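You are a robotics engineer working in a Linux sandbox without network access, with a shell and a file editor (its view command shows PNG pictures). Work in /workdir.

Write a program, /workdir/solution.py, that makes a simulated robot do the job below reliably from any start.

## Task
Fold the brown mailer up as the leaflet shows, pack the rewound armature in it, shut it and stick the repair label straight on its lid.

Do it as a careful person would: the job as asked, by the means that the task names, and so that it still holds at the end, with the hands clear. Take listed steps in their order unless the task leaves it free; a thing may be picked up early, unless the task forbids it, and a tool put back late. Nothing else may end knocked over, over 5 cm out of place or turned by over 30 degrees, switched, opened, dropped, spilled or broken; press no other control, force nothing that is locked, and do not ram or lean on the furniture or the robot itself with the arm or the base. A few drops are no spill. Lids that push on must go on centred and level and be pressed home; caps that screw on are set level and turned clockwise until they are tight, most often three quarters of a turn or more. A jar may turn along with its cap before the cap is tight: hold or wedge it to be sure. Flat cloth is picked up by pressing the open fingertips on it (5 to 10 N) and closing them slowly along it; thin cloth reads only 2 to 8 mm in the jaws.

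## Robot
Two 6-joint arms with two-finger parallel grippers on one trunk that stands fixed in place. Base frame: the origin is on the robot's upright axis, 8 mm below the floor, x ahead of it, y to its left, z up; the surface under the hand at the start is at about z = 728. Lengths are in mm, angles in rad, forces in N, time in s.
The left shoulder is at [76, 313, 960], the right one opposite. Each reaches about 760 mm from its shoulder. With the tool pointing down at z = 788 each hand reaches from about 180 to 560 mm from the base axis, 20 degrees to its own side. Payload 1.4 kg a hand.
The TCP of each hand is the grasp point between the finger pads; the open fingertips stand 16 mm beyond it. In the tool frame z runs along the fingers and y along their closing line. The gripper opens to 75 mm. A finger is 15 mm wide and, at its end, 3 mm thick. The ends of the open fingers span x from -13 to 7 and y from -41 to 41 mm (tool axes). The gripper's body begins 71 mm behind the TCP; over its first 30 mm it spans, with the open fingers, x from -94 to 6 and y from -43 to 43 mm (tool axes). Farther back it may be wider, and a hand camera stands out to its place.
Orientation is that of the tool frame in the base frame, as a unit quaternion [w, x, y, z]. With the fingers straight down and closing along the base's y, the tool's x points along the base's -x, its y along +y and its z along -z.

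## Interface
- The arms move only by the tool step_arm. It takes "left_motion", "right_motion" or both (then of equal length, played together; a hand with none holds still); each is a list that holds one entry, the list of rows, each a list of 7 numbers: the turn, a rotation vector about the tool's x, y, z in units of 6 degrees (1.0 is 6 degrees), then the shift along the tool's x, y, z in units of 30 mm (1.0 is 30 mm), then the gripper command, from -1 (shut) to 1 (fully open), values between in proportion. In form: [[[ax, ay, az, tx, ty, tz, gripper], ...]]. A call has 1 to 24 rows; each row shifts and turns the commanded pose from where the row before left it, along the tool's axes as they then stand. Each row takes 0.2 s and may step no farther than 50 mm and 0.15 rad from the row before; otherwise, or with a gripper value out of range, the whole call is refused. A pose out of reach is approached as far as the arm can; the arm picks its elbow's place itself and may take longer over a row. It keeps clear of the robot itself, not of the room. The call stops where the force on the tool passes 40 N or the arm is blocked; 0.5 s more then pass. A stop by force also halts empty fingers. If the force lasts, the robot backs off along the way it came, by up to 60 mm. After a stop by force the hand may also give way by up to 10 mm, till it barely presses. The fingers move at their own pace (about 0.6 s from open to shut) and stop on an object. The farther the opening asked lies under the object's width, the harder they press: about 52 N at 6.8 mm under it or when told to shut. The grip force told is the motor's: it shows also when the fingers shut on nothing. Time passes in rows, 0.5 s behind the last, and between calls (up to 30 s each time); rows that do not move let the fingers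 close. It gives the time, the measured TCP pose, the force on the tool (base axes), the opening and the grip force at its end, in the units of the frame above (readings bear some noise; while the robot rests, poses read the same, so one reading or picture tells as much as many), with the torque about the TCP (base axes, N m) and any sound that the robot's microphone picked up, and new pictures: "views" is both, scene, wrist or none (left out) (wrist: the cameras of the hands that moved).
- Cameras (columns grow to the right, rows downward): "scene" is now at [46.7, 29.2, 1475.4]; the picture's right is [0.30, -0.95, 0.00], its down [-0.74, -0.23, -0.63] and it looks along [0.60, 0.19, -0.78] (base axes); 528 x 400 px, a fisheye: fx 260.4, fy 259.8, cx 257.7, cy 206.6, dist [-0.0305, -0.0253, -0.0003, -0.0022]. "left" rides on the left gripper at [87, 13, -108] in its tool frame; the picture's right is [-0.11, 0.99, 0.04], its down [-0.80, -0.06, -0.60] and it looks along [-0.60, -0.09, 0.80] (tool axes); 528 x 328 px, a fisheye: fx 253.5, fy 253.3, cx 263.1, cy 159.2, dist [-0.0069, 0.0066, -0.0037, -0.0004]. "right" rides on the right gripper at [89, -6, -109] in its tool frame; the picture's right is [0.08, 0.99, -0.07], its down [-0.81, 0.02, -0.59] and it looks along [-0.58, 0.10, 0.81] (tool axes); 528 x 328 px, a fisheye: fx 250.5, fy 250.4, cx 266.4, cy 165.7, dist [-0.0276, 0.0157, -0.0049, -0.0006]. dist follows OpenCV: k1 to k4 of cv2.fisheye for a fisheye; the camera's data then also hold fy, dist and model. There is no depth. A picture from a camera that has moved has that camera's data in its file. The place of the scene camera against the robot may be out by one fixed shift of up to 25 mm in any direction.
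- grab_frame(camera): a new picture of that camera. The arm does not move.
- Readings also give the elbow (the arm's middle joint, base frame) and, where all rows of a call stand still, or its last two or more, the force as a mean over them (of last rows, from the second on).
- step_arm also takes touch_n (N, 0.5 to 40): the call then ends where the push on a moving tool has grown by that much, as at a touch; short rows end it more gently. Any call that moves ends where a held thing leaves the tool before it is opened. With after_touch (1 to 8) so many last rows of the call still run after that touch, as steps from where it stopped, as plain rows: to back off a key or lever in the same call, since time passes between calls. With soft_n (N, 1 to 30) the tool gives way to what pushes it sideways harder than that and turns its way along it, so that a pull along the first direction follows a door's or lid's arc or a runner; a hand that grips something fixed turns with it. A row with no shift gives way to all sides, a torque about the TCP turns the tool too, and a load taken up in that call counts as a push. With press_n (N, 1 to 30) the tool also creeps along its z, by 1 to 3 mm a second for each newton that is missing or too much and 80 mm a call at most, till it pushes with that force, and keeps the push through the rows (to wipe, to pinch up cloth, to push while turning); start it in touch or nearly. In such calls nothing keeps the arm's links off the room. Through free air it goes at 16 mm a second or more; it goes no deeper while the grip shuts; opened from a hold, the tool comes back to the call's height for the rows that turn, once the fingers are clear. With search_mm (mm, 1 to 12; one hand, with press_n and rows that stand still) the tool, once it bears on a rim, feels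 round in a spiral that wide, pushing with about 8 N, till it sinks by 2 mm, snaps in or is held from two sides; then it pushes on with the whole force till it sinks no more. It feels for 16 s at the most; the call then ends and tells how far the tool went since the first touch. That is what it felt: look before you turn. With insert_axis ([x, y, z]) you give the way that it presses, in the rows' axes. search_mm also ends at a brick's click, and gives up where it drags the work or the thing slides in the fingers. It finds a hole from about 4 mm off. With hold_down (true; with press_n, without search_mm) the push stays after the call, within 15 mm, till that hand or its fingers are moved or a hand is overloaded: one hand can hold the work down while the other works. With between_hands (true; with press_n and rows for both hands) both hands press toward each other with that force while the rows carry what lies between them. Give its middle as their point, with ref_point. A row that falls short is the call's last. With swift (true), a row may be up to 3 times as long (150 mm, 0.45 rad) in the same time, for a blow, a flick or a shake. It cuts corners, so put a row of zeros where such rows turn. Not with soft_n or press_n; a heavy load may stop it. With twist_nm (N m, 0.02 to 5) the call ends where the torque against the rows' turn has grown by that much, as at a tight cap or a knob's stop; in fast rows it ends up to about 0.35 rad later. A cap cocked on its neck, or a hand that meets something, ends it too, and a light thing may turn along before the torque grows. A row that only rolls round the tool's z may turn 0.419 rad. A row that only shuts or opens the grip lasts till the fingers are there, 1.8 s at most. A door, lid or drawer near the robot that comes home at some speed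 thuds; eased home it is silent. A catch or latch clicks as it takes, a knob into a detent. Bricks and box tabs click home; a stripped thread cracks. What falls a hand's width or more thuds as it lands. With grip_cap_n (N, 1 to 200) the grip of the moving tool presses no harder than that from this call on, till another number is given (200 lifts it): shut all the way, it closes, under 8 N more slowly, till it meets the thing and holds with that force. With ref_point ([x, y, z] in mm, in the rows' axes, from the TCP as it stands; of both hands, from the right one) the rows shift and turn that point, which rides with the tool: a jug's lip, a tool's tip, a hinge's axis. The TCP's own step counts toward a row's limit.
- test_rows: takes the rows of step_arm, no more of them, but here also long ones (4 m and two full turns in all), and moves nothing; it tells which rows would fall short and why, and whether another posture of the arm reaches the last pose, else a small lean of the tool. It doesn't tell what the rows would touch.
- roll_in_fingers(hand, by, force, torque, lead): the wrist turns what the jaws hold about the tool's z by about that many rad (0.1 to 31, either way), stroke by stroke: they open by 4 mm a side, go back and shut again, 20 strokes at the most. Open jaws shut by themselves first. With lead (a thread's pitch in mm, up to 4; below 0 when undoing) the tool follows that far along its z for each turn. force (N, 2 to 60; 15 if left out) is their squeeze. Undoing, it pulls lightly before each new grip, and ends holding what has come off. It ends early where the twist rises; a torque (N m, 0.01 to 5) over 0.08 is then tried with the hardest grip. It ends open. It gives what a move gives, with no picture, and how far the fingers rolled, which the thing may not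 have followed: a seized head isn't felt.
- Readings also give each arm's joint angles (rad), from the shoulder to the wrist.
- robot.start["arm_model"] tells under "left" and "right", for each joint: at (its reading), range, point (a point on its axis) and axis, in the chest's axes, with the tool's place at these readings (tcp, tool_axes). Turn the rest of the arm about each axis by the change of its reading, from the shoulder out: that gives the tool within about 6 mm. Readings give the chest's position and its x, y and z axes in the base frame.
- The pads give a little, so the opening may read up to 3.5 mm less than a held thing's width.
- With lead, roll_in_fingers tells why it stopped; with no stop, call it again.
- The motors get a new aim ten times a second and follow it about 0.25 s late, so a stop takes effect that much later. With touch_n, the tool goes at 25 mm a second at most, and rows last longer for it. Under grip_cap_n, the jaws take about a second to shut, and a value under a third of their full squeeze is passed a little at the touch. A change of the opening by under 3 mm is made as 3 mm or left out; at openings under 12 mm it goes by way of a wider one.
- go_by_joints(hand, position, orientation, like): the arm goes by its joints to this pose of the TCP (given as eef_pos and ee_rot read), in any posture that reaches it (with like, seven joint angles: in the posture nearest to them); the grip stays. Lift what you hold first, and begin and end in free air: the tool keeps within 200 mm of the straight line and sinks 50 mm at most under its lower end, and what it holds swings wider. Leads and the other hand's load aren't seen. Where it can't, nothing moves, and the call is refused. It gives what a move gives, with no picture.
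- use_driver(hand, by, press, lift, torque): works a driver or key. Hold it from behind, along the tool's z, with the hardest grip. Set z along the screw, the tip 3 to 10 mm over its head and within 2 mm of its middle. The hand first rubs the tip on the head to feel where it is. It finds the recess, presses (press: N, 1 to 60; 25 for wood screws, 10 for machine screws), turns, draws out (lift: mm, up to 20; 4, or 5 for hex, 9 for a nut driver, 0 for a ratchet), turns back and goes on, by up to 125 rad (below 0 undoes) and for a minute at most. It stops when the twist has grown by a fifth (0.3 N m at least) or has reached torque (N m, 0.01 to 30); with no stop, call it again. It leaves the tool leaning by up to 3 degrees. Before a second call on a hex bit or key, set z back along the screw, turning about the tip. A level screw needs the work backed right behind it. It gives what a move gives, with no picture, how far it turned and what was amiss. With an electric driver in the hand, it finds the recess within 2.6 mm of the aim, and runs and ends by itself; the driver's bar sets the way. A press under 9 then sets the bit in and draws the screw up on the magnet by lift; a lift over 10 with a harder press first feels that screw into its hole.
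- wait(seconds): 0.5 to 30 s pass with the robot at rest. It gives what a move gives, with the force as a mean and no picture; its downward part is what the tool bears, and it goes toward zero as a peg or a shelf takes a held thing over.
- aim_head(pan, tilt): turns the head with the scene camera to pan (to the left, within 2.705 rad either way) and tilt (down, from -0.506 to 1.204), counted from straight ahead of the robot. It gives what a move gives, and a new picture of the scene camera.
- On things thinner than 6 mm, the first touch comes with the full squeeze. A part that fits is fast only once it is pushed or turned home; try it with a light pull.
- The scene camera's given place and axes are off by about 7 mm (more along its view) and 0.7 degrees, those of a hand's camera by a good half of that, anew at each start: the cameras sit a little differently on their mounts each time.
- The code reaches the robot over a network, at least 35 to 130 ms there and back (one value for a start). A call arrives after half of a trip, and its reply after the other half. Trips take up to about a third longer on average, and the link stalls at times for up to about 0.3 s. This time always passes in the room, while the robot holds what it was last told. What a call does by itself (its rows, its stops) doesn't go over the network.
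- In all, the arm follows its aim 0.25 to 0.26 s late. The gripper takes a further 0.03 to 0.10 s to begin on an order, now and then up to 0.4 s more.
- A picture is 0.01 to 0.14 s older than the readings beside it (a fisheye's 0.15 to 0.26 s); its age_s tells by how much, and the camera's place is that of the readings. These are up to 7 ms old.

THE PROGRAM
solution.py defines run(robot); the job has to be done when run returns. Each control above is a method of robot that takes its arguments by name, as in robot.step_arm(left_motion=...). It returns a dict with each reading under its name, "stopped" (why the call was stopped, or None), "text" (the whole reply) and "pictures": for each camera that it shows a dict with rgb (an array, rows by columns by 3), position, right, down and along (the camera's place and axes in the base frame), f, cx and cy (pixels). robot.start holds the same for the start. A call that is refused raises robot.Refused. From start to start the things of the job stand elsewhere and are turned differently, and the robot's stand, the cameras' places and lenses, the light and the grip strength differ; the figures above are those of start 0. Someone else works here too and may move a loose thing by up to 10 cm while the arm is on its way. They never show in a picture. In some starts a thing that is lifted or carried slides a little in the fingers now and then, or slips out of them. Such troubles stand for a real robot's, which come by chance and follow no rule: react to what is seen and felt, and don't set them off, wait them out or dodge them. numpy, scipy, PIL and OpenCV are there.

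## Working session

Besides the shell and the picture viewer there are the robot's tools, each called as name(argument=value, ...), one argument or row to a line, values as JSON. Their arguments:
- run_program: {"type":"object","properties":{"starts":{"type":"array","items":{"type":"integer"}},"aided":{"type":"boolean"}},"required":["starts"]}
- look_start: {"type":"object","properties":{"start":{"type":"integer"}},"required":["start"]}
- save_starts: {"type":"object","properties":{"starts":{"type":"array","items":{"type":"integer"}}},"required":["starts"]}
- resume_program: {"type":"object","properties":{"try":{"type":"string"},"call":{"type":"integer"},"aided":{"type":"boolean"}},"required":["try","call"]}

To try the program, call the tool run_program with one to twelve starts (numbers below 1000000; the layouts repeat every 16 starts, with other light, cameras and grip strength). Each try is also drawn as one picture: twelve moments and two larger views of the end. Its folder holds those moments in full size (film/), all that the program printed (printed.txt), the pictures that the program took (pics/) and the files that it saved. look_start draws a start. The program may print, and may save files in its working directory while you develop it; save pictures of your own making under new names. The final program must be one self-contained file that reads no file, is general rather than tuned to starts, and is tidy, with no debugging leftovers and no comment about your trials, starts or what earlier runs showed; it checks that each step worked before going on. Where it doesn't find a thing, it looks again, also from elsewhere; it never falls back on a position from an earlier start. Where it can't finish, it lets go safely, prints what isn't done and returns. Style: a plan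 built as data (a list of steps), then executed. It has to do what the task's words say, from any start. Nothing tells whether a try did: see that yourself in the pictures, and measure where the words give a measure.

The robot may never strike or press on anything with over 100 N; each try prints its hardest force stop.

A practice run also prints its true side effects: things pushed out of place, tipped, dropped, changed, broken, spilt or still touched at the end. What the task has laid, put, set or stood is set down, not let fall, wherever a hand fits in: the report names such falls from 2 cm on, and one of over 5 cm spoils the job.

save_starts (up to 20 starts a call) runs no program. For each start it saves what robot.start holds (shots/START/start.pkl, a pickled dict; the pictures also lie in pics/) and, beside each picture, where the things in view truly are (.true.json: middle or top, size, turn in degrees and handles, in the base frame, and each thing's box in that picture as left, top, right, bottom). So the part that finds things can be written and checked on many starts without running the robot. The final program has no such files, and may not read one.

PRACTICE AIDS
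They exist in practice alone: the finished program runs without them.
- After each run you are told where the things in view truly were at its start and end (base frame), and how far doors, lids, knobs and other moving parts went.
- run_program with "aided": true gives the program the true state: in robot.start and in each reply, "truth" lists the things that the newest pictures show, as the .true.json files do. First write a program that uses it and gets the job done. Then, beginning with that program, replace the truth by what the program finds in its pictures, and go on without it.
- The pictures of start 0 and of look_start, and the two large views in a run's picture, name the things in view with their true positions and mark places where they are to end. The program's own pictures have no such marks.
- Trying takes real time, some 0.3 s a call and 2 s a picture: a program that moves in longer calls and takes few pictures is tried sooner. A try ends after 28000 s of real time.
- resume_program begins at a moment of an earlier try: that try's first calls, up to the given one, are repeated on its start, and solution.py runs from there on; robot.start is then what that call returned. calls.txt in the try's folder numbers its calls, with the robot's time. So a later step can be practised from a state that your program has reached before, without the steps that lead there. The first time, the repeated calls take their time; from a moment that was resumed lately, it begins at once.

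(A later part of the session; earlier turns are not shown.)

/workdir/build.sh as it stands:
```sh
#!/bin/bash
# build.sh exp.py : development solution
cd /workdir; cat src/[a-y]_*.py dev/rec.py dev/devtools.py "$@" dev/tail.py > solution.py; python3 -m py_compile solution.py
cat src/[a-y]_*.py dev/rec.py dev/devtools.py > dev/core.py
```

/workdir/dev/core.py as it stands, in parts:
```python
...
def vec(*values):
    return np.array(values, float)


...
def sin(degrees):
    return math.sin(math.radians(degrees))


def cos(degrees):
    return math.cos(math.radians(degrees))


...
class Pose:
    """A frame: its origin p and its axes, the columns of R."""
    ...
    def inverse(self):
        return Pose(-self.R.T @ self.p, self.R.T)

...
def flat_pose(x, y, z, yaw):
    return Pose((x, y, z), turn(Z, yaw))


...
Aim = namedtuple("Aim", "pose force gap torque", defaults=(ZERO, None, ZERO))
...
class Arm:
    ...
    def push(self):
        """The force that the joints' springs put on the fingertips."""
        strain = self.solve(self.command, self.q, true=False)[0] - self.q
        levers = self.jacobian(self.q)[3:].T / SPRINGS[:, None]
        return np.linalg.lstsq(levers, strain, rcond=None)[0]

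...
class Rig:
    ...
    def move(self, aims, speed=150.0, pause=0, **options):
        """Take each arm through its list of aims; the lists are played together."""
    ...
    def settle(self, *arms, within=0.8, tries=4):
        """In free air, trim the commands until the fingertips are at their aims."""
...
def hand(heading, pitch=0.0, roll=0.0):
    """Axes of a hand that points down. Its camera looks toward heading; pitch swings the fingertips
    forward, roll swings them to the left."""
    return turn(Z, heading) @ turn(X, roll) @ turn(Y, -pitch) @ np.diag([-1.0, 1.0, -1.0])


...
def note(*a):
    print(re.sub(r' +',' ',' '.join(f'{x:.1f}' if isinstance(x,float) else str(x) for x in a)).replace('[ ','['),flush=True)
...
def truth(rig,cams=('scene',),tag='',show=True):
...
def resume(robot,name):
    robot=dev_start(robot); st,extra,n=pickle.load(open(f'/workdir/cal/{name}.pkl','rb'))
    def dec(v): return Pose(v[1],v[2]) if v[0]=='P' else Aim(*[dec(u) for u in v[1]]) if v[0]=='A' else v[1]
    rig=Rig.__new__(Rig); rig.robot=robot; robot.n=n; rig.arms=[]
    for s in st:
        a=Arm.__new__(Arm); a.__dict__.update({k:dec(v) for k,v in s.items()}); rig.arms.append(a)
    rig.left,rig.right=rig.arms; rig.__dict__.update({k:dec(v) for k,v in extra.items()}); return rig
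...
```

```bash
cd /workdir && cat dev/devtools.py dev/rec.py dev/tail.py dev/dry.py dev/crop.py dev/geo.py last.sh && ./last.sh && cat shots/7/pics/000_scene.true.json 2>/dev/null | head -c 2500; ls shots/7 shots/7/pics
```

```text
import sys, pickle, re, traceback
np.set_printoptions(precision=1, suppress=True, linewidth=200)
def note(*a):
    print(re.sub(r' +',' ',' '.join(f'{x:.1f}' if isinstance(x,float) else str(x) for x in a)).replace('[ ','['),flush=True)
def dev_start(robot):
    sys.stdout=open('out.txt','w',buffering=1)
    return Rec(robot)
SHORT={'front wall':'F','back wall':'B','lid':'lid','tuck flap':'tuck'}
for s_ in ('left','right'):
    for a_,b_ in (('outer wall','o'),('wall top','t'),('inner wall','i'),('front ear','fe'),('back ear','be'),('lid wing','w')): SHORT[s_+' '+a_]=s_[0].upper()+b_
_SEEN={}; _ALL={}
def truth(rig,cams=('scene',),tag='',show=True):
    T={}; rig.robot.tag=tag
    for c in cams:
        for t in rig.robot.grab_frame(camera=c).get('truth',[]): T[t['name']]=t
    rig.robot.tag=''
    m=T.get('brown mailer'); ang={SHORT[n[13:]]:int(t['now']) for n,t in T.items() if 'now' in t}
    box=flat_pose(m['centre'][0],m['centre'][1],m['centre'][2]-1.4,m['yaw']) if m else None
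    snd=re.findall(r'^.*(?:sound|heard).*$',rig.heard,re.M); rig.heard=''
    if m: ang['box']=tuple(int(v) for v in (*m['centre'],m['yaw'],m['tilt']))
    if show:
        new={k:v for k,v in sorted(ang.items()) if np.abs(np.subtract(v,_SEEN.get(k,0))).max()>1}; _SEEN.update(new)
        note(f'#{rig.robot.n}',tag,' '.join(f'{k}={v}' for k,v in new.items()),*snd)
    _ALL.update(ang); ang=dict(_ALL)
    return box,ang,T
def dev_rig(robot,start):
    robot=dev_start(robot); rig=Rig(robot); errs,p,yaw=pickle.load(open(f'/workdir/cal/{start}.pkl','rb'))
    for a,e in zip(rig.arms,errs): a.errors=e; a.read(robot.start); rig.rebase(a)
    rig.box=flat_pose(*p,yaw); return rig
def AT(rig,p,R,F=ZERO,gap=None): return Aim(rig.box*Pose(p,R),rig.box.R@vec(*F),gap)
def where(rig,a): return f"{a.name[0]} {(rig.box.inverse()*a.pose).p} F{rig.box.R.T@a.push()}"
import os
def mark(rig,name):
    st=[{k:v for k,v in a.__dict__.items()} for a in rig.arms]
    def enc(v):
        if isinstance(v,Pose): return ('P',v.p,v.R)
        if isinstance(v,Aim): return ('A',[enc(u) for u in v])
        return ('V',v)
    extra={k:enc(v) for k,v in rig.__dict__.items() if k not in('robot','left','right','arms')}
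    pickle.dump(([{k:enc(v) for k,v in s.items()} for s in st],extra,rig.robot.n),open(f'/workdir/cal/{name}.pkl','wb'))
    note('MARK',name,rig.robot.n)
def resume(robot,name):
    robot=dev_start(robot); st,extra,n=pickle.load(open(f'/workdir/cal/{name}.pkl','rb'))
    def dec(v): return Pose(v[1],v[2]) if v[0]=='P' else Aim(*[dec(u) for u in v[1]]) if v[0]=='A' else v[1]
    rig=Rig.__new__(Rig); rig.robot=robot; robot.n=n; rig.arms=[]
    for s in st:
        a=Arm.__new__(Arm); a.__dict__.update({k:dec(v) for k,v in s.items()}); rig.arms.append(a)
    rig.left,rig.right=rig.arms; rig.__dict__.update({k:dec(v) for k,v in extra.items()}); return rig
def upd(rig,tag='',cams=('right','left','scene')):
    b,ang,_=truth(rig,cams,tag)
    if b: rig.box=flat_pose(*b.p[:2],rig.box.p[2],b.yaw)
    return ang
_UN=[0]
def unreached(a,aim,q):
    t=a.true_pose(q).twist_to(aim.pose); _UN[0]+=1
    if _UN[0]%10==1: note('unreached',a.name,aim.pose.p,np.degrees(q),np.degrees(norm(t[:3])),norm(t[3:]))
DRY=False
import pickle as _pk
class Rec:
    """development wrapper: logs every call and reply"""
    def __init__(s,r):
        s._r=r; s.start=r.start; s.Refused=r.Refused; s.n=0; s.tag=''
        s.f=open('log.pkl','wb'); _pk.dump(('start',{},r.start,''),s.f); s.f.flush()
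    def __getattr__(s,name):
        f=getattr(s._r,name)
        def g(**kw):
            s.n+=1
            o=f(**kw); _pk.dump((name,kw,o,s.tag),s.f); s.f.flush(); return o
        return g
_run=run
def run(robot):
    try: _run(robot)
    except Exception as e:
        tb=traceback.extract_tb(e.__traceback__)
        note('CRASH',repr(e),[(f.name,f.lineno) for f in tb[1:6]])
"""dry.py : run solution.py without the robot; reports reach and clearances"""
import sys,io,types,numpy as np
sys.path.insert(0,'/workdir'); import solution as S
class Fake:
    start=None; Refused=RuntimeError; n=0; tag=''
    def __getattr__(s,k): return lambda **kw:{'text':'','stopped':None}
S.dev_start=lambda r:r
HAND=np.array([(x,y,z) for x,ys,z in ((6,43,-87),(-94,43,-87),(6,43,-117),(-94,43,-117),(105,25,-110),(105,25,-145)) for y in(-ys,ys)],float)
def check(rig,a,aim,q,ok):
    P=np.vstack([aim.pose(HAND)]); pts=a.chain(q)[0]; msg=[]
    if not ok: t=a.true_pose(q).twist_to(aim.pose); msg.append(f'UNREACHED {np.degrees(S.norm(t[:3])):.0f}deg {S.norm(t[3:]):.0f}mm q={np.degrees(q).round()}')
    if P[:,2].min()<rig.box.p[2]+8: msg.append(f'table {P[:,2].min()-rig.box.p[2]:.0f}')
    d=lambda p:np.hypot(np.maximum(p[:,0]-160,0),np.maximum(p[:,2]-893,0)).min()
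    c=min(d(P[P[:,2]>845]) if (P[:,2]>845).any() else 99,d(pts[3:])-35)
    if c<15: msg.append(f'plate {c:.0f}')
    return msg
def move(rig,aims,speed=150,pause=0,**o):
    for a,path in aims.items():
        path=[path] if isinstance(path,S.Aim) else list(path); out=[]
        for k,aim in enumerate(path):
            if aim.gap is None: aim=aim._replace(gap=a.aim.gap)
            last=a.aim
            for s in (.34,.67,1):
                m=S.between(last,aim,s); a.aim_q,ok=a.solve(m.pose,a.aim_q)
            msg=check(rig,a,aim,a.aim_q,ok); a.aim=aim; a.q=a.aim_q; a.pose=aim.pose; a.gap=aim.gap
            if msg: out.append((k,msg))
        if out:
            f=sys._getframe(1); print(f.f_code.co_name,f.f_lineno,a.name,f'{len(out)}/{len(path)}',out[0],out[-1] if len(out)>1 else '')
def jump(rig,a,pose):
    a.aim_q,_=a.solve(pose,S.vec(0,.5,1.5,1,1.57,0)); a.aim=a.aim._replace(pose=pose); move(rig,{a:a.aim})
S.Rig.move=move; S.Rig.jump=jump; S.Rig.settle=lambda *a,**k:None; S.mark=lambda *a:None; S.note=lambda *a:None; S.where=lambda *a:''
S.Rig.take=lambda s,r:r; S.DRY=True
import collections; S.upd=lambda *a,**k:collections.defaultdict(lambda:85); S.truth=lambda *a,**k:(None,{},{})
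if __name__=='__main__': S._run(Fake())
import sys,cv2,glob,numpy as np
# crop.py cam cols scale x0 x1 y0 y1 [slice]
cam,cols,sc=sys.argv[1],int(sys.argv[2]),float(sys.argv[3]); x0,x1,y0,y1=map(int,sys.argv[4:8])
fs=sorted(glob.glob(sorted(glob.glob('/workdir/runs/*'))[-1]+f'/pics/*{cam}.png'))
if len(sys.argv)>8: fs=eval('fs['+sys.argv[8]+']')
ims=[cv2.resize((cv2.imread(f) if cam=='scene' else cv2.imread(f)[::-1,::-1])[y0:y1,x0:x1],None,fx=sc,fy=sc,interpolation=cv2.INTER_CUBIC) for f in fs]
ims+=[0*ims[0]]*(-len(ims)%cols)
cv2.imwrite('/workdir/tmp/m.png',np.vstack([np.hstack(ims[i:i+cols]) for i in range(0,len(ims),cols)]))
import pickle,json,numpy as np,cv2
def load(s):
    d=pickle.load(open(f'/workdir/shots/{s}/start.pkl','rb'))
    T={}
    for c in ['scene','left','right']:
        for t in json.load(open(f'/workdir/shots/{s}/pics/000_{c}.true.json'))['things']: T[t['name']]=t
    return d,T
def project(p,P):
    P=np.asarray(P,float)-p['position']
    x,y,z=P@p['right'],P@p['down'],P@p['along']
    r=np.hypot(x,y)+1e-9; t=np.arctan2(r,z); k=p['dist']
    td=t*(1+k[0]*t**2+k[1]*t**4+k[2]*t**6+k[3]*t**8)
    return np.stack([p['cx']+p['f']*td*x/r,p['cy']+p['fy']*td*y/r],-1)
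def ray(p,uv):
    uv=np.asarray(uv,float); a=(uv[...,0]-p['cx'])/p['f']; b=(uv[...,1]-p['cy'])/p['fy']
    td=np.hypot(a,b)+1e-9; t=td.copy(); k=p['dist']
    for _ in range(12): t=td/(1+k[0]*t**2+k[1]*t**4+k[2]*t**6+k[3]*t**8)
    s=np.sin(t)/td
    return (a*s)[...,None]*np.array(p['right'])+(b*s)[...,None]*np.array(p['down'])+np.cos(t)[...,None]*np.array(p['along'])
def onz(p,uv,z):
    d=ray(p,uv); return p['position']+d*((z-p['position'][2])/d[...,2:3])
import glob
def log(run):
    f=open(glob.glob(f'/workdir/runs/{run}*/log.pkl')[0],'rb'); out=[]
    while True:
        try: out.append(pickle.load(f))
        except Exception: return out
#!/bin/bash
cat $(ls -d /workdir/runs/*/ | tail -1)out.txt
MARK w0 6
8 shut [413.0, -435.0, 801.0] -54.0 0 [798.0, 804.0] [454.0, -406.0, 760.0] [1.6 0.4 0.7]
MARK w1 8
(12, 1, 3) [-23.9 2. 2.9]
10 pull [413.0, -435.0, 801.0] -54.0 0 [798.0, 804.0] [454.0, -406.0, 760.0] [6.7 0.3 2.5]
(30, 5, 3) [-25.4 2.2 7.7]
12 pull [413.0, -435.0, 804.0] -54.0 0 [798.0, 810.0] [454.0, -406.0, 760.0] [0.1 -1.1 3.3]
(60, 4) [-18.6 3.5 13.8]
14 pull [413.0, -435.0, 808.0] -54.0 0 [798.0, 818.0] [454.0, -406.0, 760.0] [-0.4 -1.3 1.5]
(60, 10) [-19.4 3.3 13.9]
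16 pull [413.0, -435.0, 808.0] -54.0 0 [798.0, 818.0] [454.0, -406.0, 760.0] [-2.7 -3. 6.4]
(90, 4) [-10.3 3.7 16.9]
18 pull [413.0, -435.0, 809.0] -54.0 0 [798.0, 821.0] [454.0, -406.0, 760.0] [-0.2 -0.7 1. ]
(90, 12) [-9.6 5.1 18.8]
20 pull [413.0, -435.0, 809.0] -54.0 0 [798.0, 821.0] [454.0, -406.0, 760.0] [0. -0.9 8.1]
STOPPED stopped in row 5 (right hand): the held thing left the tool; the commanded pose is now the measured one []
(115, 4) [-2.6 2.3 19.6]
23 pull [413.0, -435.0, 798.0] -54.0 0 [798.0, 799.0] [454.0, -406.0, 760.0] [-0.3 -0.3 -0.3]
(115, 12) [3.8 5.3 33.2]
25 pull [413.0, -435.0, 798.0] -54.0 0 [798.0, 799.0] [454.0, -406.0, 760.0] [0.6 0.3 1.4]
{"time_s": 0.0, "things": [{"name": "brown mailer", "centre": [335.0, 4.0, 724.0], "size": [196.0, 93.0, 3.0], "yaw": -75.0, "tilt": 0, "foot_top_z": [723.0, 726.0], "box": [245, 286, 320, 328]}, {"name": "rewound armature", "centre": [213.0, 337.0, 741.0], "size": [155.0, 36.0, 36.0], "yaw": 52.0, "tilt": 0, "foot_top_z": [723.0, 759.0], "box": [147, 309, 175, 341]}, {"name": "brown mailer inside", "top": [339.0, 5.0, 726.0], "size": [152.0, 66.0], "yaw": -75.0}, {"name": "repair label", "centre": [413.0, -435.0, 798.0], "size": [70.0, 66.0, 0.0], "yaw": -54.0, "tilt": 0, "foot_top_z": [798.0, 799.0], "box": [409, 257, 438, 287]}, {"name": "brown mailer left back ear", "centre": [378.0, 134.0, 724.0], "handles": [[371.0, 147.0, 724.0]], "moves": "turns", "axis": [0.97, 0.25, 0.0], "pivot": [385.0, 116.0, 724.0], "now": 0.0, "shut_open": [90.0, 0.0], "box": [230, 282, 246, 300]}, {"name": "brown mailer left outer wall", "centre": [302.0, 128.0, 724.0], "moves": "turns", "axis": [0.97, 0.25, 0.0], "pivot": [310.0, 100.0, 724.0], "now": -0.0, "shut_open": [90.0, 0.0], "box": [225, 298, 250, 331]}, {"name": "brown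 mailer left wall top", "centre": [294.0, 160.0, 724.0], "moves": "turns", "axis": [0.97, 0.25, 0.0], "pivot": [295.0, 157.0, 724.0], "now": -0.0, "shut_open": [90.0, 0.0], "box": [223, 302, 230, 329]}, {"name": "brown mailer left lid wing", "centre": [453.0, 147.0, 724.0], "handles": [[456.0, 169.0, 724.0]], "moves": "turns", "axis": [0.97, 0.25, 0.0], "pivot": [457.0, 126.0, 724.0], "now": 0.0, "shut_open": [90.0, 0.0], "box": [227, 258, 246, 280]}, {"name": "brown mailer left inner wall", "centre": [286.0, 191.0, 724.0], "handles": [[281.0, 212.0, 724.0]], "moves": "turns", "axis": [0.97, 0.25, 0.0], "pivot": [293.0, 163.0, 724.0], "now": -0.0, "shut_open": [90.0, 0.0], "box": [203, 301, 227, 332]}, {"name": "brown mailer back wall", "centre": [408.0, 24.0, 724.0], "moves": "turns", "axis": [0.25, -0.97, 0.0], "pivot": [380.0, 16.0, 724.0], "now": -0.0, "shut_open": [90.0, 0.0], "box": [243, 270, 310, 298]}, {"name": "brown mailer right inner wall", "centre": [383.0, -182.0, 724.0], "handles": [[389.0, -203.0, 724.0]], "moves": "turns", "axis": [-0.97, -0.25, 0.0], "pivot": [376.0, -154.0, 724.0], "now": -0.0, "shut_open": [90.0, 0.0], "box": [330, 279, 359, 310]}, {"name": "brown mailer left front ear", "centre": [234.0, 97.0, 724.0], "handles": [[234.0, 112.0, 724.0]], "moves": "turns", "axis": [0.97, 0.25, 0.0], "pivot": [237.0, 77.0, 724.0], "shots/7:
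pics
start.pkl

shots/7/pics:
000_left.json
000_left.png
000_left.true.json
000_right.json
000_right.png
000_right.true.json
000_scene.json
000_scene.png
000_scene.true.json
```

```bash
cd /workdir && cat src/c_mailer.py src/d_vision.py; ls runs/069_start7 runs/069_start7/pics runs/069_start7/film
```

```text
# ---------------------------------------------------------------- the mailer

CARD = 3.0                                           # thickness
FRONT_Y, BACK_Y, LID_Y, TUCK_Y, END_Y = -46.4, 46.4, 105.4, 195.2, 247.4
WING_X, EAR_X, OUTER_X, TOP_X, INNER_X, END_X = 87.0, 95.0, 98.2, 157.3, 164.0, 221.5
WALL = 58.5                                          # from a wall's crease to its upper edge

# A panel hangs on its parent by a crease through point along axis. Its outline runs clockwise in the flat blank.
Panel = namedtuple("Panel", "parent point axis outline")


def mirrored(outline):
    return [(-x, y) for x, y in reversed(outline)]


def make_panels():
    def whole(half):
        return half + mirrored(half)

    panels = {
        "floor": Panel(None, (0, 0), X, whole([(OUTER_X, BACK_Y), (OUTER_X, FRONT_Y)])),
        "front": Panel("floor", (0, FRONT_Y), -X,
                       whole([(EAR_X, FRONT_Y), (EAR_X, -104.8), (11, -104.8), (8, -97.5), (2, -94.3)])),
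        "back": Panel("floor", (0, BACK_Y), X, whole([(EAR_X, LID_Y), (EAR_X, BACK_Y)])),
        "lid": Panel("back", (0, LID_Y), X, whole([(WING_X, TUCK_Y), (WING_X, LID_Y)])),
        "tuck": Panel("lid", (0, TUCK_Y), X,
                      whole([(60, END_Y), (69, 245.5), (76, 241), (81, 234), (83, 226), (83, TUCK_Y)])),
    }
    right = {
        "outer": ("floor", OUTER_X, [(OUTER_X, 48), (TOP_X, 48), (TOP_X, -48), (OUTER_X, -48)]),
        "top": ("outer", TOP_X, [(TOP_X, 44), (INNER_X, 44), (INNER_X, -44), (TOP_X, -44)]),
        "inner": ("top", INNER_X, [(INNER_X, 43.8), (END_X, 41.5), (END_X, -41.5), (INNER_X, -43.8)]),
        "front ear": ("front", EAR_X, [(EAR_X, -49.5), (133, -49.5), (136.5, -53), (136.5, -87.5), (111, -102.3),
                                       (EAR_X, -103)]),
        "back ear": ("back", EAR_X, [(EAR_X, 103), (111, 102.3), (136.5, 87.5), (136.5, 53), (133, 49.5),
                                     (EAR_X, 49.5)]),
        "wing": ("lid", WING_X, [(WING_X, 187.5), (137, 171), (137, 146), (129, 134.5), (119, 123.5), (108, 115),
                                 (97, 110), (WING_X, 108)]),
    }
    for side in (1, -1):
        for name, (parent, x, outline) in right.items():
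            panels[name, side] = Panel((parent, side) if parent in right else parent, (side * x, 0), -side * Y,
                                       outline if side > 0 else mirrored(outline))
    return panels


PANELS = make_panels()


def panel_poses(folds):
    """For each panel the motion that takes it from the flat blank to its place; folds holds the creases' angles."""
    poses = {None: Pose()}
    for name, panel in PANELS.items():
        poses[name] = poses[panel.parent] * hinge((*panel.point, CARD / 2), panel.axis, folds.get(name, 0.0))
    del poses[None]
    return poses


def edge_marks(name, step=4.0):
    """Points along a panel's outline in the flat blank, their outward normals, and which lie on a free edge."""
    outline = np.array(PANELS[name].outline, float)
    points, normals = [], []
    for a, b in zip(outline, np.roll(outline, -1, axis=0)):
        count = int(norm(b - a) // step)
        points += [a + (b - a) * (k + 0.5) / count for k in range(count)]
        normals += [unit((a[1] - b[1], b[0] - a[0]))] * count
    points, normals = np.array(points), np.array(normals)
    free = [all(cv2.pointPolygonTest(np.float32(panel.outline), tuple(map(float, beyond)), False) < 0
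                for panel in PANELS.values()) for beyond in points + 4 * normals]
    return np.c_[points, np.full(len(points), CARD / 2)], np.c_[normals, np.zeros(len(points))], np.array(free)


MARKS = {name: edge_marks(name) for name in PANELS}
BLANK_POINTS = np.vstack([points[free] for points, _, free in MARKS.values()])
BLANK_NORMALS = np.vstack([normals[free] for _, normals, free in MARKS.values()])


# ---------------------------------------------------------------- pictures

class View:
    """A picture, and the pose (right, down, along) of the camera that took it."""

    def __init__(self, picture):
        self.rgb = np.ascontiguousarray(picture["rgb"])
        self.smooth = cv2.GaussianBlur(self.rgb.astype(np.float32), (0, 0), 0.6)
        self.focus, self.middle = vec(picture["f"], picture["fy"]), vec(picture["cx"], picture["cy"])
        self.lens = np.r_[np.asarray(picture["dist"])[::-1], 1.0]
        u, _, v = np.linalg.svd(np.c_[picture["right"], picture["down"], picture["along"]])
        self.pose = self.told = Pose(picture["position"], u @ v)

    def project(self, points, pose=None):
        pose = pose or self.pose
        local = (np.asarray(points, float) - pose.p) @ pose.R
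        across = np.hypot(local[..., 0], local[..., 1]) + 1e-9
        angle = np.arctan2(across, local[..., 2])
        radius = angle * np.polyval(self.lens, np.minimum(angle, 1.3) ** 2)
        return self.middle + self.focus * local[..., :2] * (radius / across)[..., None]

    def rays(self, pixels):
        flat = (np.asarray(pixels, float) - self.middle) / self.focus
        angle = radius = np.linalg.norm(flat, axis=-1, keepdims=True) + 1e-9
        for _ in range(12):
            angle = radius / np.polyval(self.lens, np.minimum(angle, 1.3) ** 2)
        return np.concatenate([flat * np.sin(angle) / radius, np.cos(angle)], axis=-1) @ self.pose.R.T

    def on_level(self, pixels, z):
        rays = self.rays(pixels)
        return self.pose.p + rays * (z - self.pose.p[2]) / rays[..., 2:]

    def sample(self, pixels, image=None):
        pixels = np.asarray(pixels, np.float32)
        return cv2.remap(self.smooth if image is None else image, pixels[..., 0], pixels[..., 1], cv2.INTER_LINEAR)


def redness(colours):
    """Above zero on brown card, below on the green bench."""
    return (colours[..., 0] - colours[..., 1]) / (colours[..., 0] + colours[..., 1] + 10)


def peak_of(scores):
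    """For each row the place of its highest score, between the columns, and whether that is a true peak."""
    best = scores.argmax(axis=1)
    rows, k = np.arange(len(best)), np.clip(best, 1, scores.shape[1] - 2)
    before, at, after = scores[rows, k - 1], scores[rows, k], scores[rows, k + 1]
    return k + np.clip((before - after) / (2 * (before - 2 * at + after) - 1e-9), -0.5, 0.5), k == best


def across_edges(view, pose, points, normals, along):
    """The pixels of edge points and the unit directions in the picture that lead outward across the edge."""
    pixels = view.project(points, pose)
    tangents = view.project(points + along, pose) - pixels
    across = np.c_[-tangents[:, 1], tangents[:, 0]] / (np.linalg.norm(tangents, axis=1, keepdims=True) + 1e-9)
    outward = ((view.project(points + normals, pose) - pixels) * across).sum(axis=1)
    return pixels, across * np.sign(outward)[:, None]


# A camera's pose in the mailer's frame, the weights of a twist away from it, and the share of the outline found.
Sighting = namedtuple("Sighting", "pose weights found")


def sight_blank(view, box, reaches=(25, 15, 8, 4, 3)):
    """Fit the camera's pose to the outline of the flat blank, which is expected at box."""
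    pose = guess = box.inverse() * view.pose
    for reach in reaches:
        # An edge that faces the camera shows down to the bench; any other ends at the card's top.
        facing = ((pose.p - BLANK_POINTS) * BLANK_NORMALS).sum(axis=1) > 0
        points = BLANK_POINTS + np.where(facing, -CARD / 2, CARD / 2)[:, None] * Z
        pixels, across = across_edges(view, pose, points, BLANK_NORMALS, np.cross(BLANK_NORMALS, Z))
        steps = np.arange(-reach - 3, reach + 3.01, 0.5)
        colours = view.sample(pixels[:, None] + steps[None, :, None] * across[:, None])
        red, light, tint = redness(colours), colours.max(axis=2), colours[..., 0] - colours[..., 1]
        card_to_bench = (red[:, :-12] > -0.02) & (red[:, 12:] < -0.06) & (light[:, :-12] > 70) & (light[:, 12:] > 55)
        scores = np.where(card_to_bench, tint[:, 4:-8] - tint[:, 8:-4], 0)
        place, good = peak_of(scores)
        good &= scores.max(axis=1) > 10
        edges = (pixels + (steps[6] + 0.5 * place)[:, None] * across)[good]

        def misses(twist):
            moved = pose.nudged(twist)
            return np.r_[((view.project(points[good], moved) - edges) * across[good]).sum(axis=1),
                         guess.twist_to(moved) / (0.1, 0.1, 0.1, 30, 30, 30)]

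        fit = least_squares(misses, np.zeros(6), loss="cauchy", f_scale=max(0.5, reach / 5),
                            x_scale=(0.01, 0.01, 0.01, 2, 2, 2))
        pose = pose.nudged(fit.x)
    spread = 0.3 * np.linalg.pinv(fit.jac.T @ fit.jac) + np.diag(vec(0.0015, 0.0015, 0.0015, 0.4, 0.4, 0.4) ** 2)
    return Sighting(pose, np.linalg.cholesky(np.linalg.inv(spread)).T, np.sum(abs(fit.fun[:-6]) < 1) / len(points))


# One look at the blank by a hand's camera: the joint readings, the camera's told place on the hand, what it saw.
Shot = namedtuple("Shot", "arm q mount sighting")


def mounted(tip, mount, error):
    return tip * mount.nudged(error)


def calibrate(arms, shots, touches, box, box_spread=(20, 20, 20, 3)):
    """Fit the arms' errors and the blank's pose to the shots, and to touches (arm, q, height) of the fingertips."""
    spreads = np.concatenate(list(ERROR_TERMS.values()))
    cuts = np.cumsum([len(spread) for spread in ERROR_TERMS.values()])[:-1]
    postures = [shot.arm.posture(shot.q) for shot in shots]

    def unpack(x):
        errors = {arm: dict(zip(ERROR_TERMS, np.split(part * spreads, cuts)))
                  for arm, part in zip(arms, np.split(x[4:], len(arms)))}
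        return flat_pose(*(np.r_[box.p, box.yaw] + x[:4] * box_spread)), errors

    def misses(x):
        place, errors = unpack(x)
        out = [x]
        for (arm, q, mount, sighting), posture in zip(shots, postures):
            camera = mounted(arm.true_pose(q, errors[arm], posture), mount, errors[arm]["camera"])
            out.append(sighting.weights @ sighting.pose.twist_to(place.inverse() * camera))
        for arm, q, height in touches:
            out.append([(lowest_point(arm.true_pose(q, errors[arm]))[2] - place.p[2] - height) / 0.3])
        return np.concatenate(out)

    fit = least_squares(misses, np.zeros(4 + len(arms) * len(spreads)), loss="soft_l1", f_scale=2.0, max_nfev=12)
    place, errors = unpack(fit.x)
    for arm in arms:
        arm.errors = errors[arm]
    return place, float(np.sqrt(np.mean(fit.fun[len(fit.x):] ** 2)))


def lowest_point(tip):
    corners = tip([(x, y, 0) for x in (-4, 6) for y in (-3, 3)])
    return corners[corners[:, 2].argmin()]


runs/069_start7:
calls.txt
film
film.png
log.pkl
out.txt
pics
printed.txt
solution.py

runs/069_start7/film:
00_0s.png
01_0s.png
02_6s.png
03_6s.png
04_12s.png
05_12s.png
06_20s.png
07_20s.png
08_26s.png
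09_26s.png
10_28s.png
11_28s.png

runs/069_start7/pics:
000_left.json
000_left.png
000_right.json
000_right.png
000_scene.json
000_scene.png
009_right.json
009_right.png
011_right.json
011_right.png
014_right.json
014_right.png
016_right.json
016_right.png
018_right.json
018_right.png
021_right.json
021_right.png
023_right.json
023_right.png
027_right.json
027_right.png
029_right.json
029_right.png
```

```bash
cd /workdir && python3 dev/crop.py right 3 1.0 0 528 0 328 && cat runs/069_start7/printed.txt | tail -5
```

```text
(no output)
```

View /workdir/tmp/m.png

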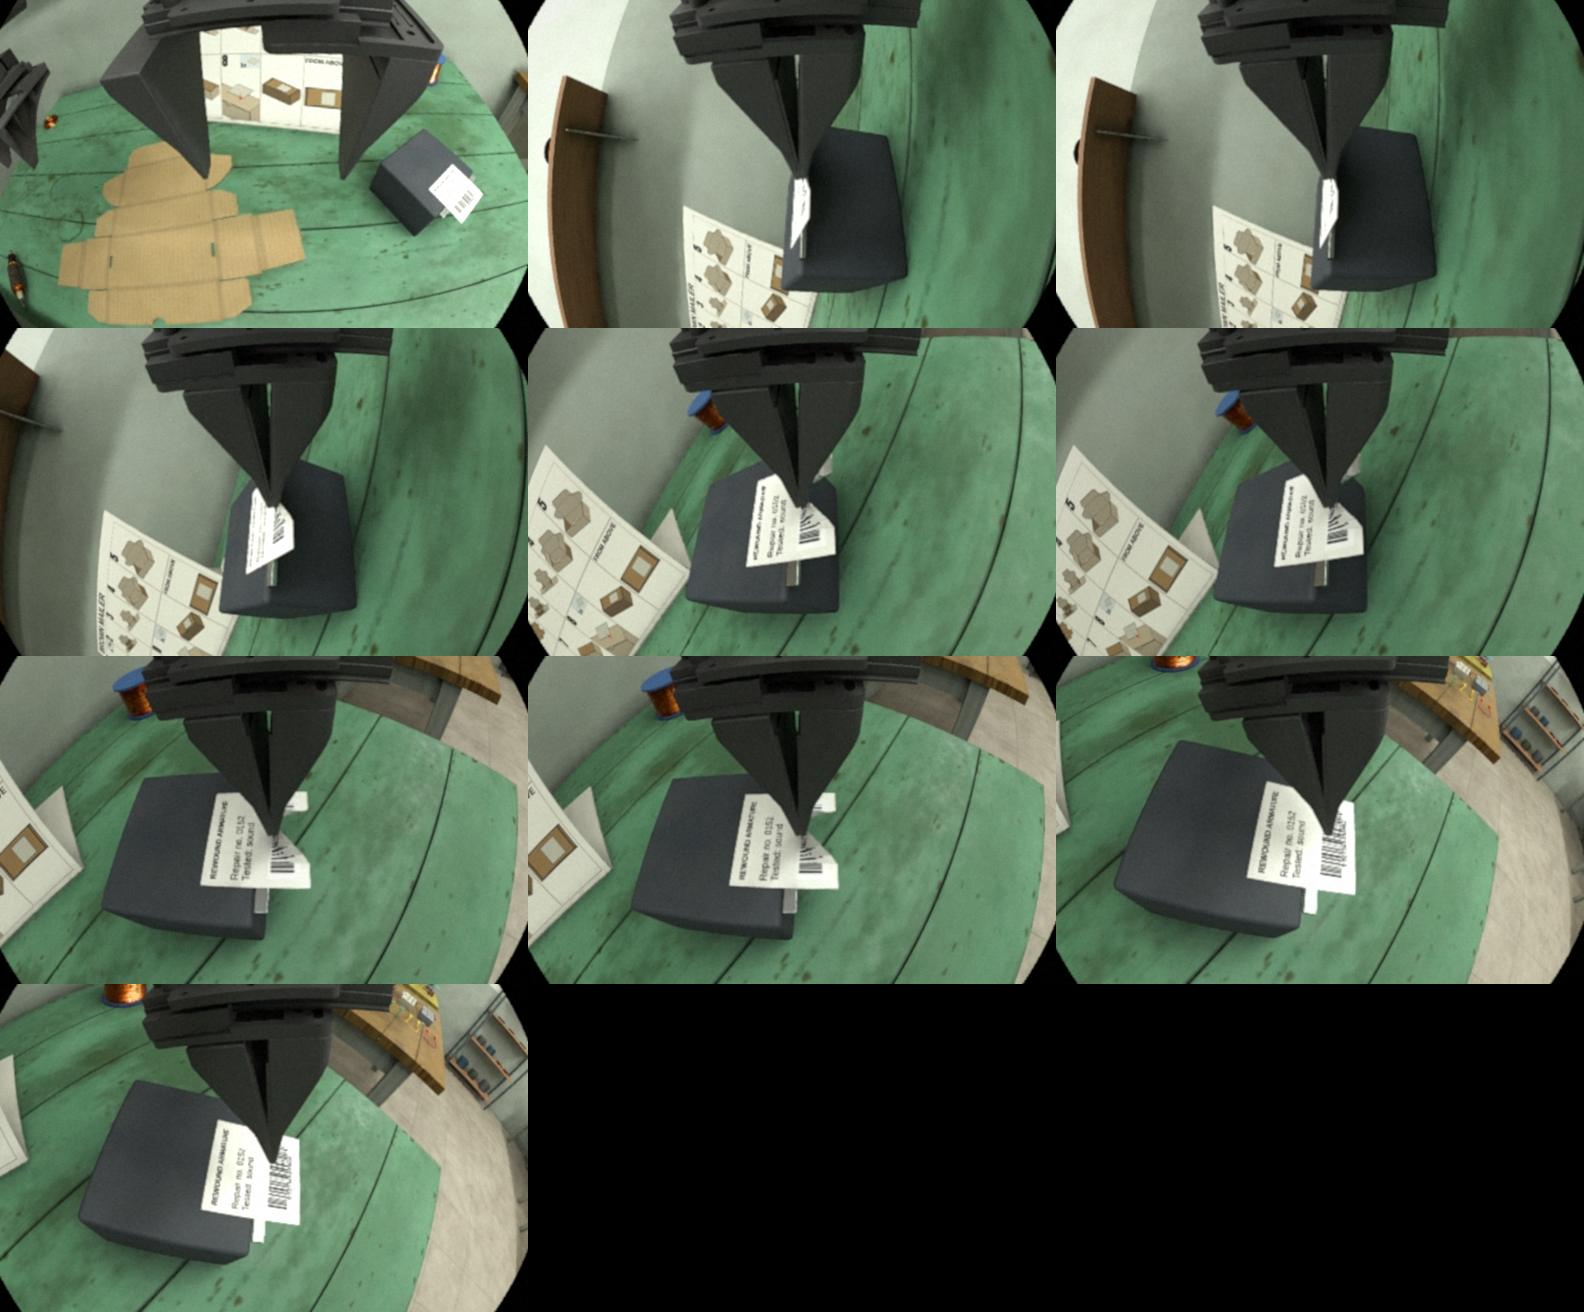

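View /workdir/runs/069_start7/film.png

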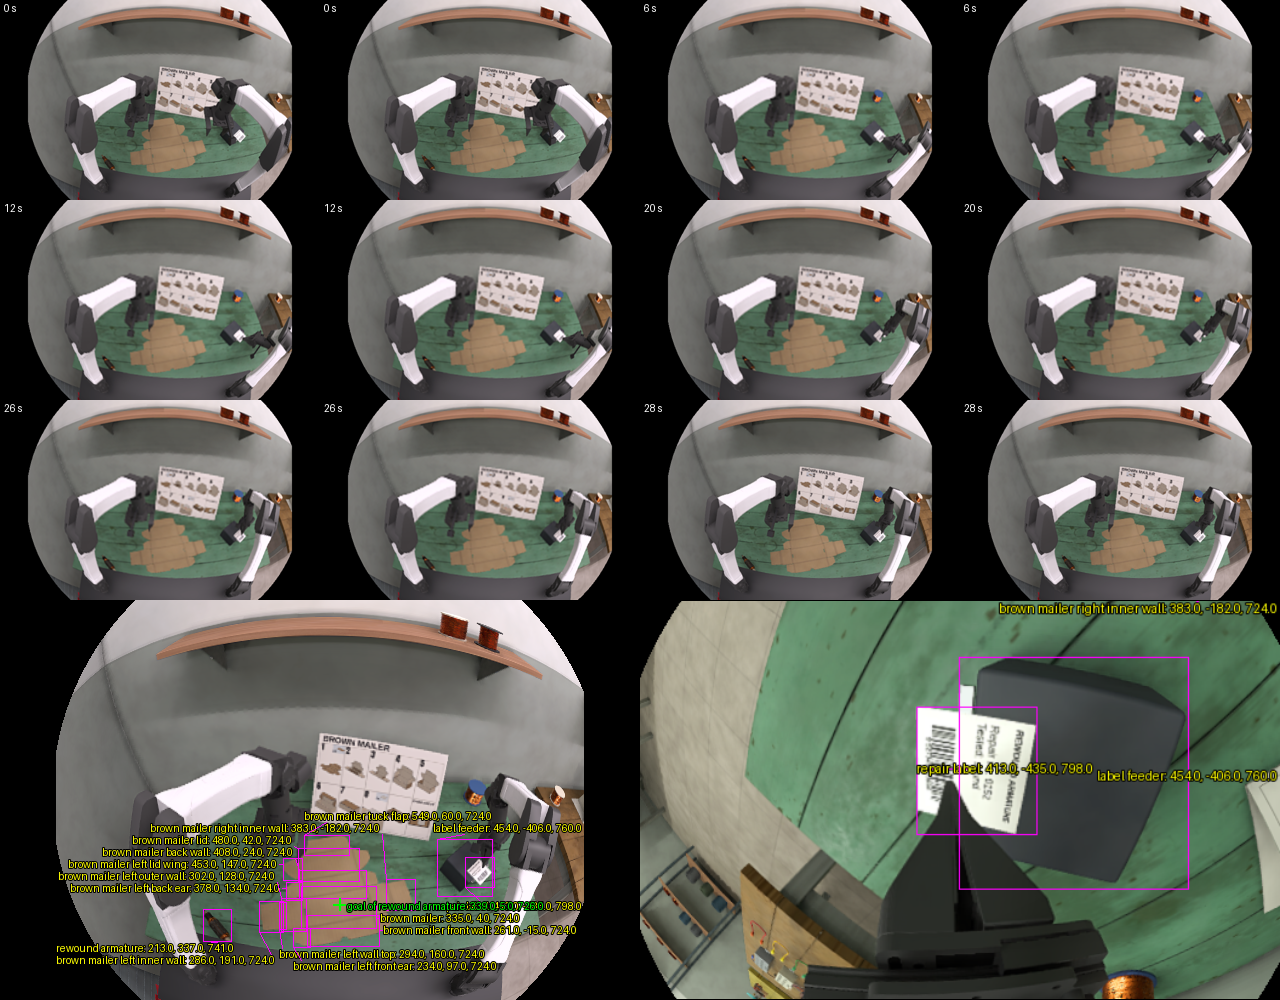

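```bash
cd /workdir && cat > exp/e30.py <<'EOF'
def lab(rig,tag='',cams=('right',)):
    T=truth(rig,cams,tag,False)[2]; t=T.get('repair label'); f=T.get('label feeder',{})
    if t: note(rig.robot.n,tag,t['centre'],t['yaw'],t['tilt'],t['foot_top_z'],f.get('centre'),f.get('tilt'),rig.right.push(),rig.right.gap)
    return t,f
def run(robot):
    rig=resume(robot,'w0'); L,R=rig.arms
    F=flat_pose(413,-435,798.3,36)
    def G(inc,T=0,up=0,gap=0,r=5,dz=0,y=0):
        d=vec(-cos(inc),0,sin(inc)); return Aim(F*Pose(vec(-11,y,dz)+r*d,hand(-90,0,90-inc)),F.R@(T*d+up*Z),gap)
    for y in (-24,0):
        rig.move({R:[G(12,gap=30,r=40,dz=2,y=y)]}); rig.settle(R); rig.move({R:G(12,gap=30,dz=1,y=y)},40); rig.settle(R)
        rig.move({R:G(12,dz=1,y=y)},60,grip_cap_n=200); lab(rig,'shut')
        for p in ((30,2,0),(60,3),(80,4),(80,9),(80,14),(80,19)):
            rig.move({R:G(*p,y=y)},70,pause=3 if p[0]<80 else 15); note(p,(F.inverse()*R.pose).p)
            if p[0]<80: continue
            t,f=lab(rig,'pull')
            if t['foot_top_z'][0]>802 or f['tilt']>1: return
        rig.move({R:[G(80,y=y),G(45,y=y),G(12,y=y),G(12,y=y,gap=30),G(12,gap=30,r=40,dz=2,y=y)]},70)
EOF
./build.sh exp/e30.py
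```

```text
(no output)
```

resume_program(
  try="069_start7",
  call=6,
  aided=true,
)

```text
start 7: the program ran to its end; ended at 86 s after 45 calls; force stops 0; side effects: none; picture: runs/070_start7/film.png
truly, at the start (base frame, mm): brown mailer middle [335.0, 4.0, 724.0], turned -75.0 degrees; rewound armature middle [213.0, 337.0, 741.0], turned 52.0 degrees; brown mailer inside top [339.0, 5.0, 726.0], turned -75.0 degrees; repair label middle [413.0, -435.0, 798.0], turned -54.0 degrees; brown mailer left back ear middle [378.0, 134.0, 724.0], turned to 0.0 degrees (shut 90.0, open 0.0); brown mailer left outer wall middle [302.0, 128.0, 724.0], turned to -0.0 degrees (shut 90.0, open 0.0); brown mailer left wall top middle [294.0, 160.0, 724.0], turned to -0.0 degrees (shut 90.0, open 0.0); brown mailer left lid wing middle [453.0, 147.0, 724.0], turned to 0.0 degrees (shut 90.0, open 0.0); brown mailer left inner wall middle [286.0, 191.0, 724.0], turned to -0.0 degrees (shut 90.0, open 0.0); brown mailer back wall middle [408.0, 24.0, 724.0], turned to -0.0 degrees (shut 90.0, open 0.0); brown mailer right inner wall middle [383.0, -182.0, 724.0], turned to -0.0 degrees (shut 90.0, open 0.0); brown mailer left front ear middle [234.0, 97.0, 724.0], turned to -0.0 degrees (shut 90.0, open 0.0); brown mailer right wall top middle [375.0, -151.0, 724.0], turned to -0.0 degrees (shut 90.0, open 0.0); brown mailer lid middle [480.0, 42.0, 724.0], turned to -0.0 degrees (shut 90.0, open 0.0); brown mailer right outer wall middle [367.0, -119.0, 724.0], turned to -0.0 degrees (shut 90.0, open 0.0); brown mailer right front ear middle [292.0, -126.0, 724.0], turned to -0.0 degrees (shut 90.0, open 0.0)
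truly, at the end (base frame, mm): brown mailer middle [335.0, 4.0, 724.0], turned -75.0 degrees; rewound armature middle [213.0, 337.0, 741.0], turned 52.0 degrees; brown mailer inside top [339.0, 5.0, 726.0], turned -75.0 degrees; repair label middle [414.0, -435.0, 798.0], turned -54.0 degrees; label feeder middle [454.0, -405.0, 760.0], turned -54.0 degrees; brown mailer left back ear middle [378.0, 134.0, 724.0], turned to 0.0 degrees (shut 90.0, open 0.0); brown mailer left outer wall middle [302.0, 128.0, 724.0], turned to -0.0 degrees (shut 90.0, open 0.0); brown mailer left wall top middle [294.0, 160.0, 724.0], turned to -0.0 degrees (shut 90.0, open 0.0); brown mailer left lid wing middle [453.0, 147.0, 724.0], turned to 0.0 degrees (shut 90.0, open 0.0); brown mailer left inner wall middle [286.0, 191.0, 724.0], turned to -0.0 degrees (shut 90.0, open 0.0); brown mailer back wall middle [408.0, 24.0, 724.0], turned to -0.0 degrees (shut 90.0, open 0.0); brown mailer left front ear middle [234.0, 97.0, 724.0], turned to -0.0 degrees (shut 90.0, open 0.0); brown mailer lid middle [480.0, 42.0, 724.0], turned to -0.0 degrees (shut 90.0, open 0.0); brown mailer front wall middle [261.0, -15.0, 724.0], turned to 0.0 degrees (shut 90.0, open 0.0); brown mailer tuck flap middle [549.0, 60.0, 724.0], turned to -0.0 degrees (shut 90.0, open 0.0); brown mailer right inner wall middle [383.0, -182.0, 724.0], turned to -0.0 degrees (shut 90.0, open 0.0)
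truly, parts that move: brown mailer left back ear turns from 90 (shut) to 0 (open) degrees: 0 at the start, 0 to 0 on the way, 0 at the end; brown mailer left outer wall turns from 90 (shut) to 0 (open) degrees: -0 at the start, -0 to -0 on the way, -0 at the end; brown mailer left wall top turns from 90 (shut) to 0 (open) degrees: -0 at the start, -0 to -0 on the way, -0 at the end; brown mailer left lid wing turns from 90 (shut) to 0 (open) degrees: 0 at the start, 0 to 0 on the way, 0 at the end; brown mailer left inner wall turns from 90 (shut) to 0 (open) degrees: -0 at the start, -0 to -0 on the way, -0 at the end; brown mailer back wall turns from 90 (shut) to 0 (open) degrees: -0 at the start, -0 to -0 on the way, -0 at the end; brown mailer right inner wall turns from 90 (shut) to 0 (open) degrees: -0 at the start, -0 to -0 on the way, -0 at the end; brown mailer left front ear turns from 90 (shut) to 0 (open) degrees: -0 at the start, -0 to -0 on the way, -0 at the end
```

```bash
cd /workdir && ./last.sh; python3 dev/crop.py right 5 1.3 150 400 80 300
```

```text
18 shut [413.0, -435.0, 801.0] -54.0 0 [798.0, 804.0] [454.0, -406.0, 760.0] 0 [2.4 0.1 1.5] 0.0
(30, 2, 0) [-18.9 -21.9 4. ]
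(60, 3) [-15.3 -21.8 8.5]
(80, 4) [-11.9 -21.9 10.6]
22 pull [413.0, -430.0, 809.0] -54.0 0 [798.0, 820.0] [454.0, -406.0, 760.0] 0 [-0.3 -0.4 1. ] 0.0
(80, 9) [-12.5 -21.3 12.1]
24 pull [413.0, -430.0, 809.0] -54.0 0 [798.0, 820.0] [454.0, -406.0, 760.0] 0 [-0.9 -0.9 5.2] 0.0
(80, 14) [-13.8 -20.1 16.5]
26 pull [413.0, -430.0, 809.0] -54.0 0 [798.0, 820.0] [454.0, -406.0, 760.0] 0 [-0.7 -1.3 7.8] 0.0
(80, 19) [-13.6 -20.2 17. ]
28 pull [413.0, -430.0, 809.0] -54.0 0 [798.0, 820.0] [454.0, -406.0, 760.0] 0 [-1.3 -1.9 12.5] 0.0
39 shut [414.0, -435.0, 801.0] -54.0 0 [798.0, 803.0] [454.0, -405.0, 760.0] 0 [1.2 0.6 0.3] 0.0
(30, 2, 0) [-18.7 1.6 4.2]
(60, 3) [-15. 1.9 8.5]
(80, 4) [-11.3 1.9 10.3]
43 pull [414.0, -435.0, 809.0] -54.0 0 [798.0, 820.0] [454.0, -405.0, 760.0] 0 [-0.5 -0.4 1. ] 0.0
(80, 9) [-12.6 2.5 11.7]
45 pull [414.0, -435.0, 809.0] -54.0 0 [798.0, 820.0] [454.0, -405.0, 760.0] 0 [-1. -0.9 5.1] 0.0
(80, 14) [-13.7 3.5 14.6]
47 pull [414.0, -435.0, 809.0] -54.0 0 [798.0, 820.0] [454.0, -405.0, 760.0] 0 [-1.1 -1.2 8.4] 0.0
(80, 19) [-13.9 3.9 16.9]
49 pull [413.0, -435.0, 809.0] -54.0 0 [798.0, 820.0] [454.0, -405.0, 760.0] 0 [-1.6 -1.6 12.4] 0.0
```

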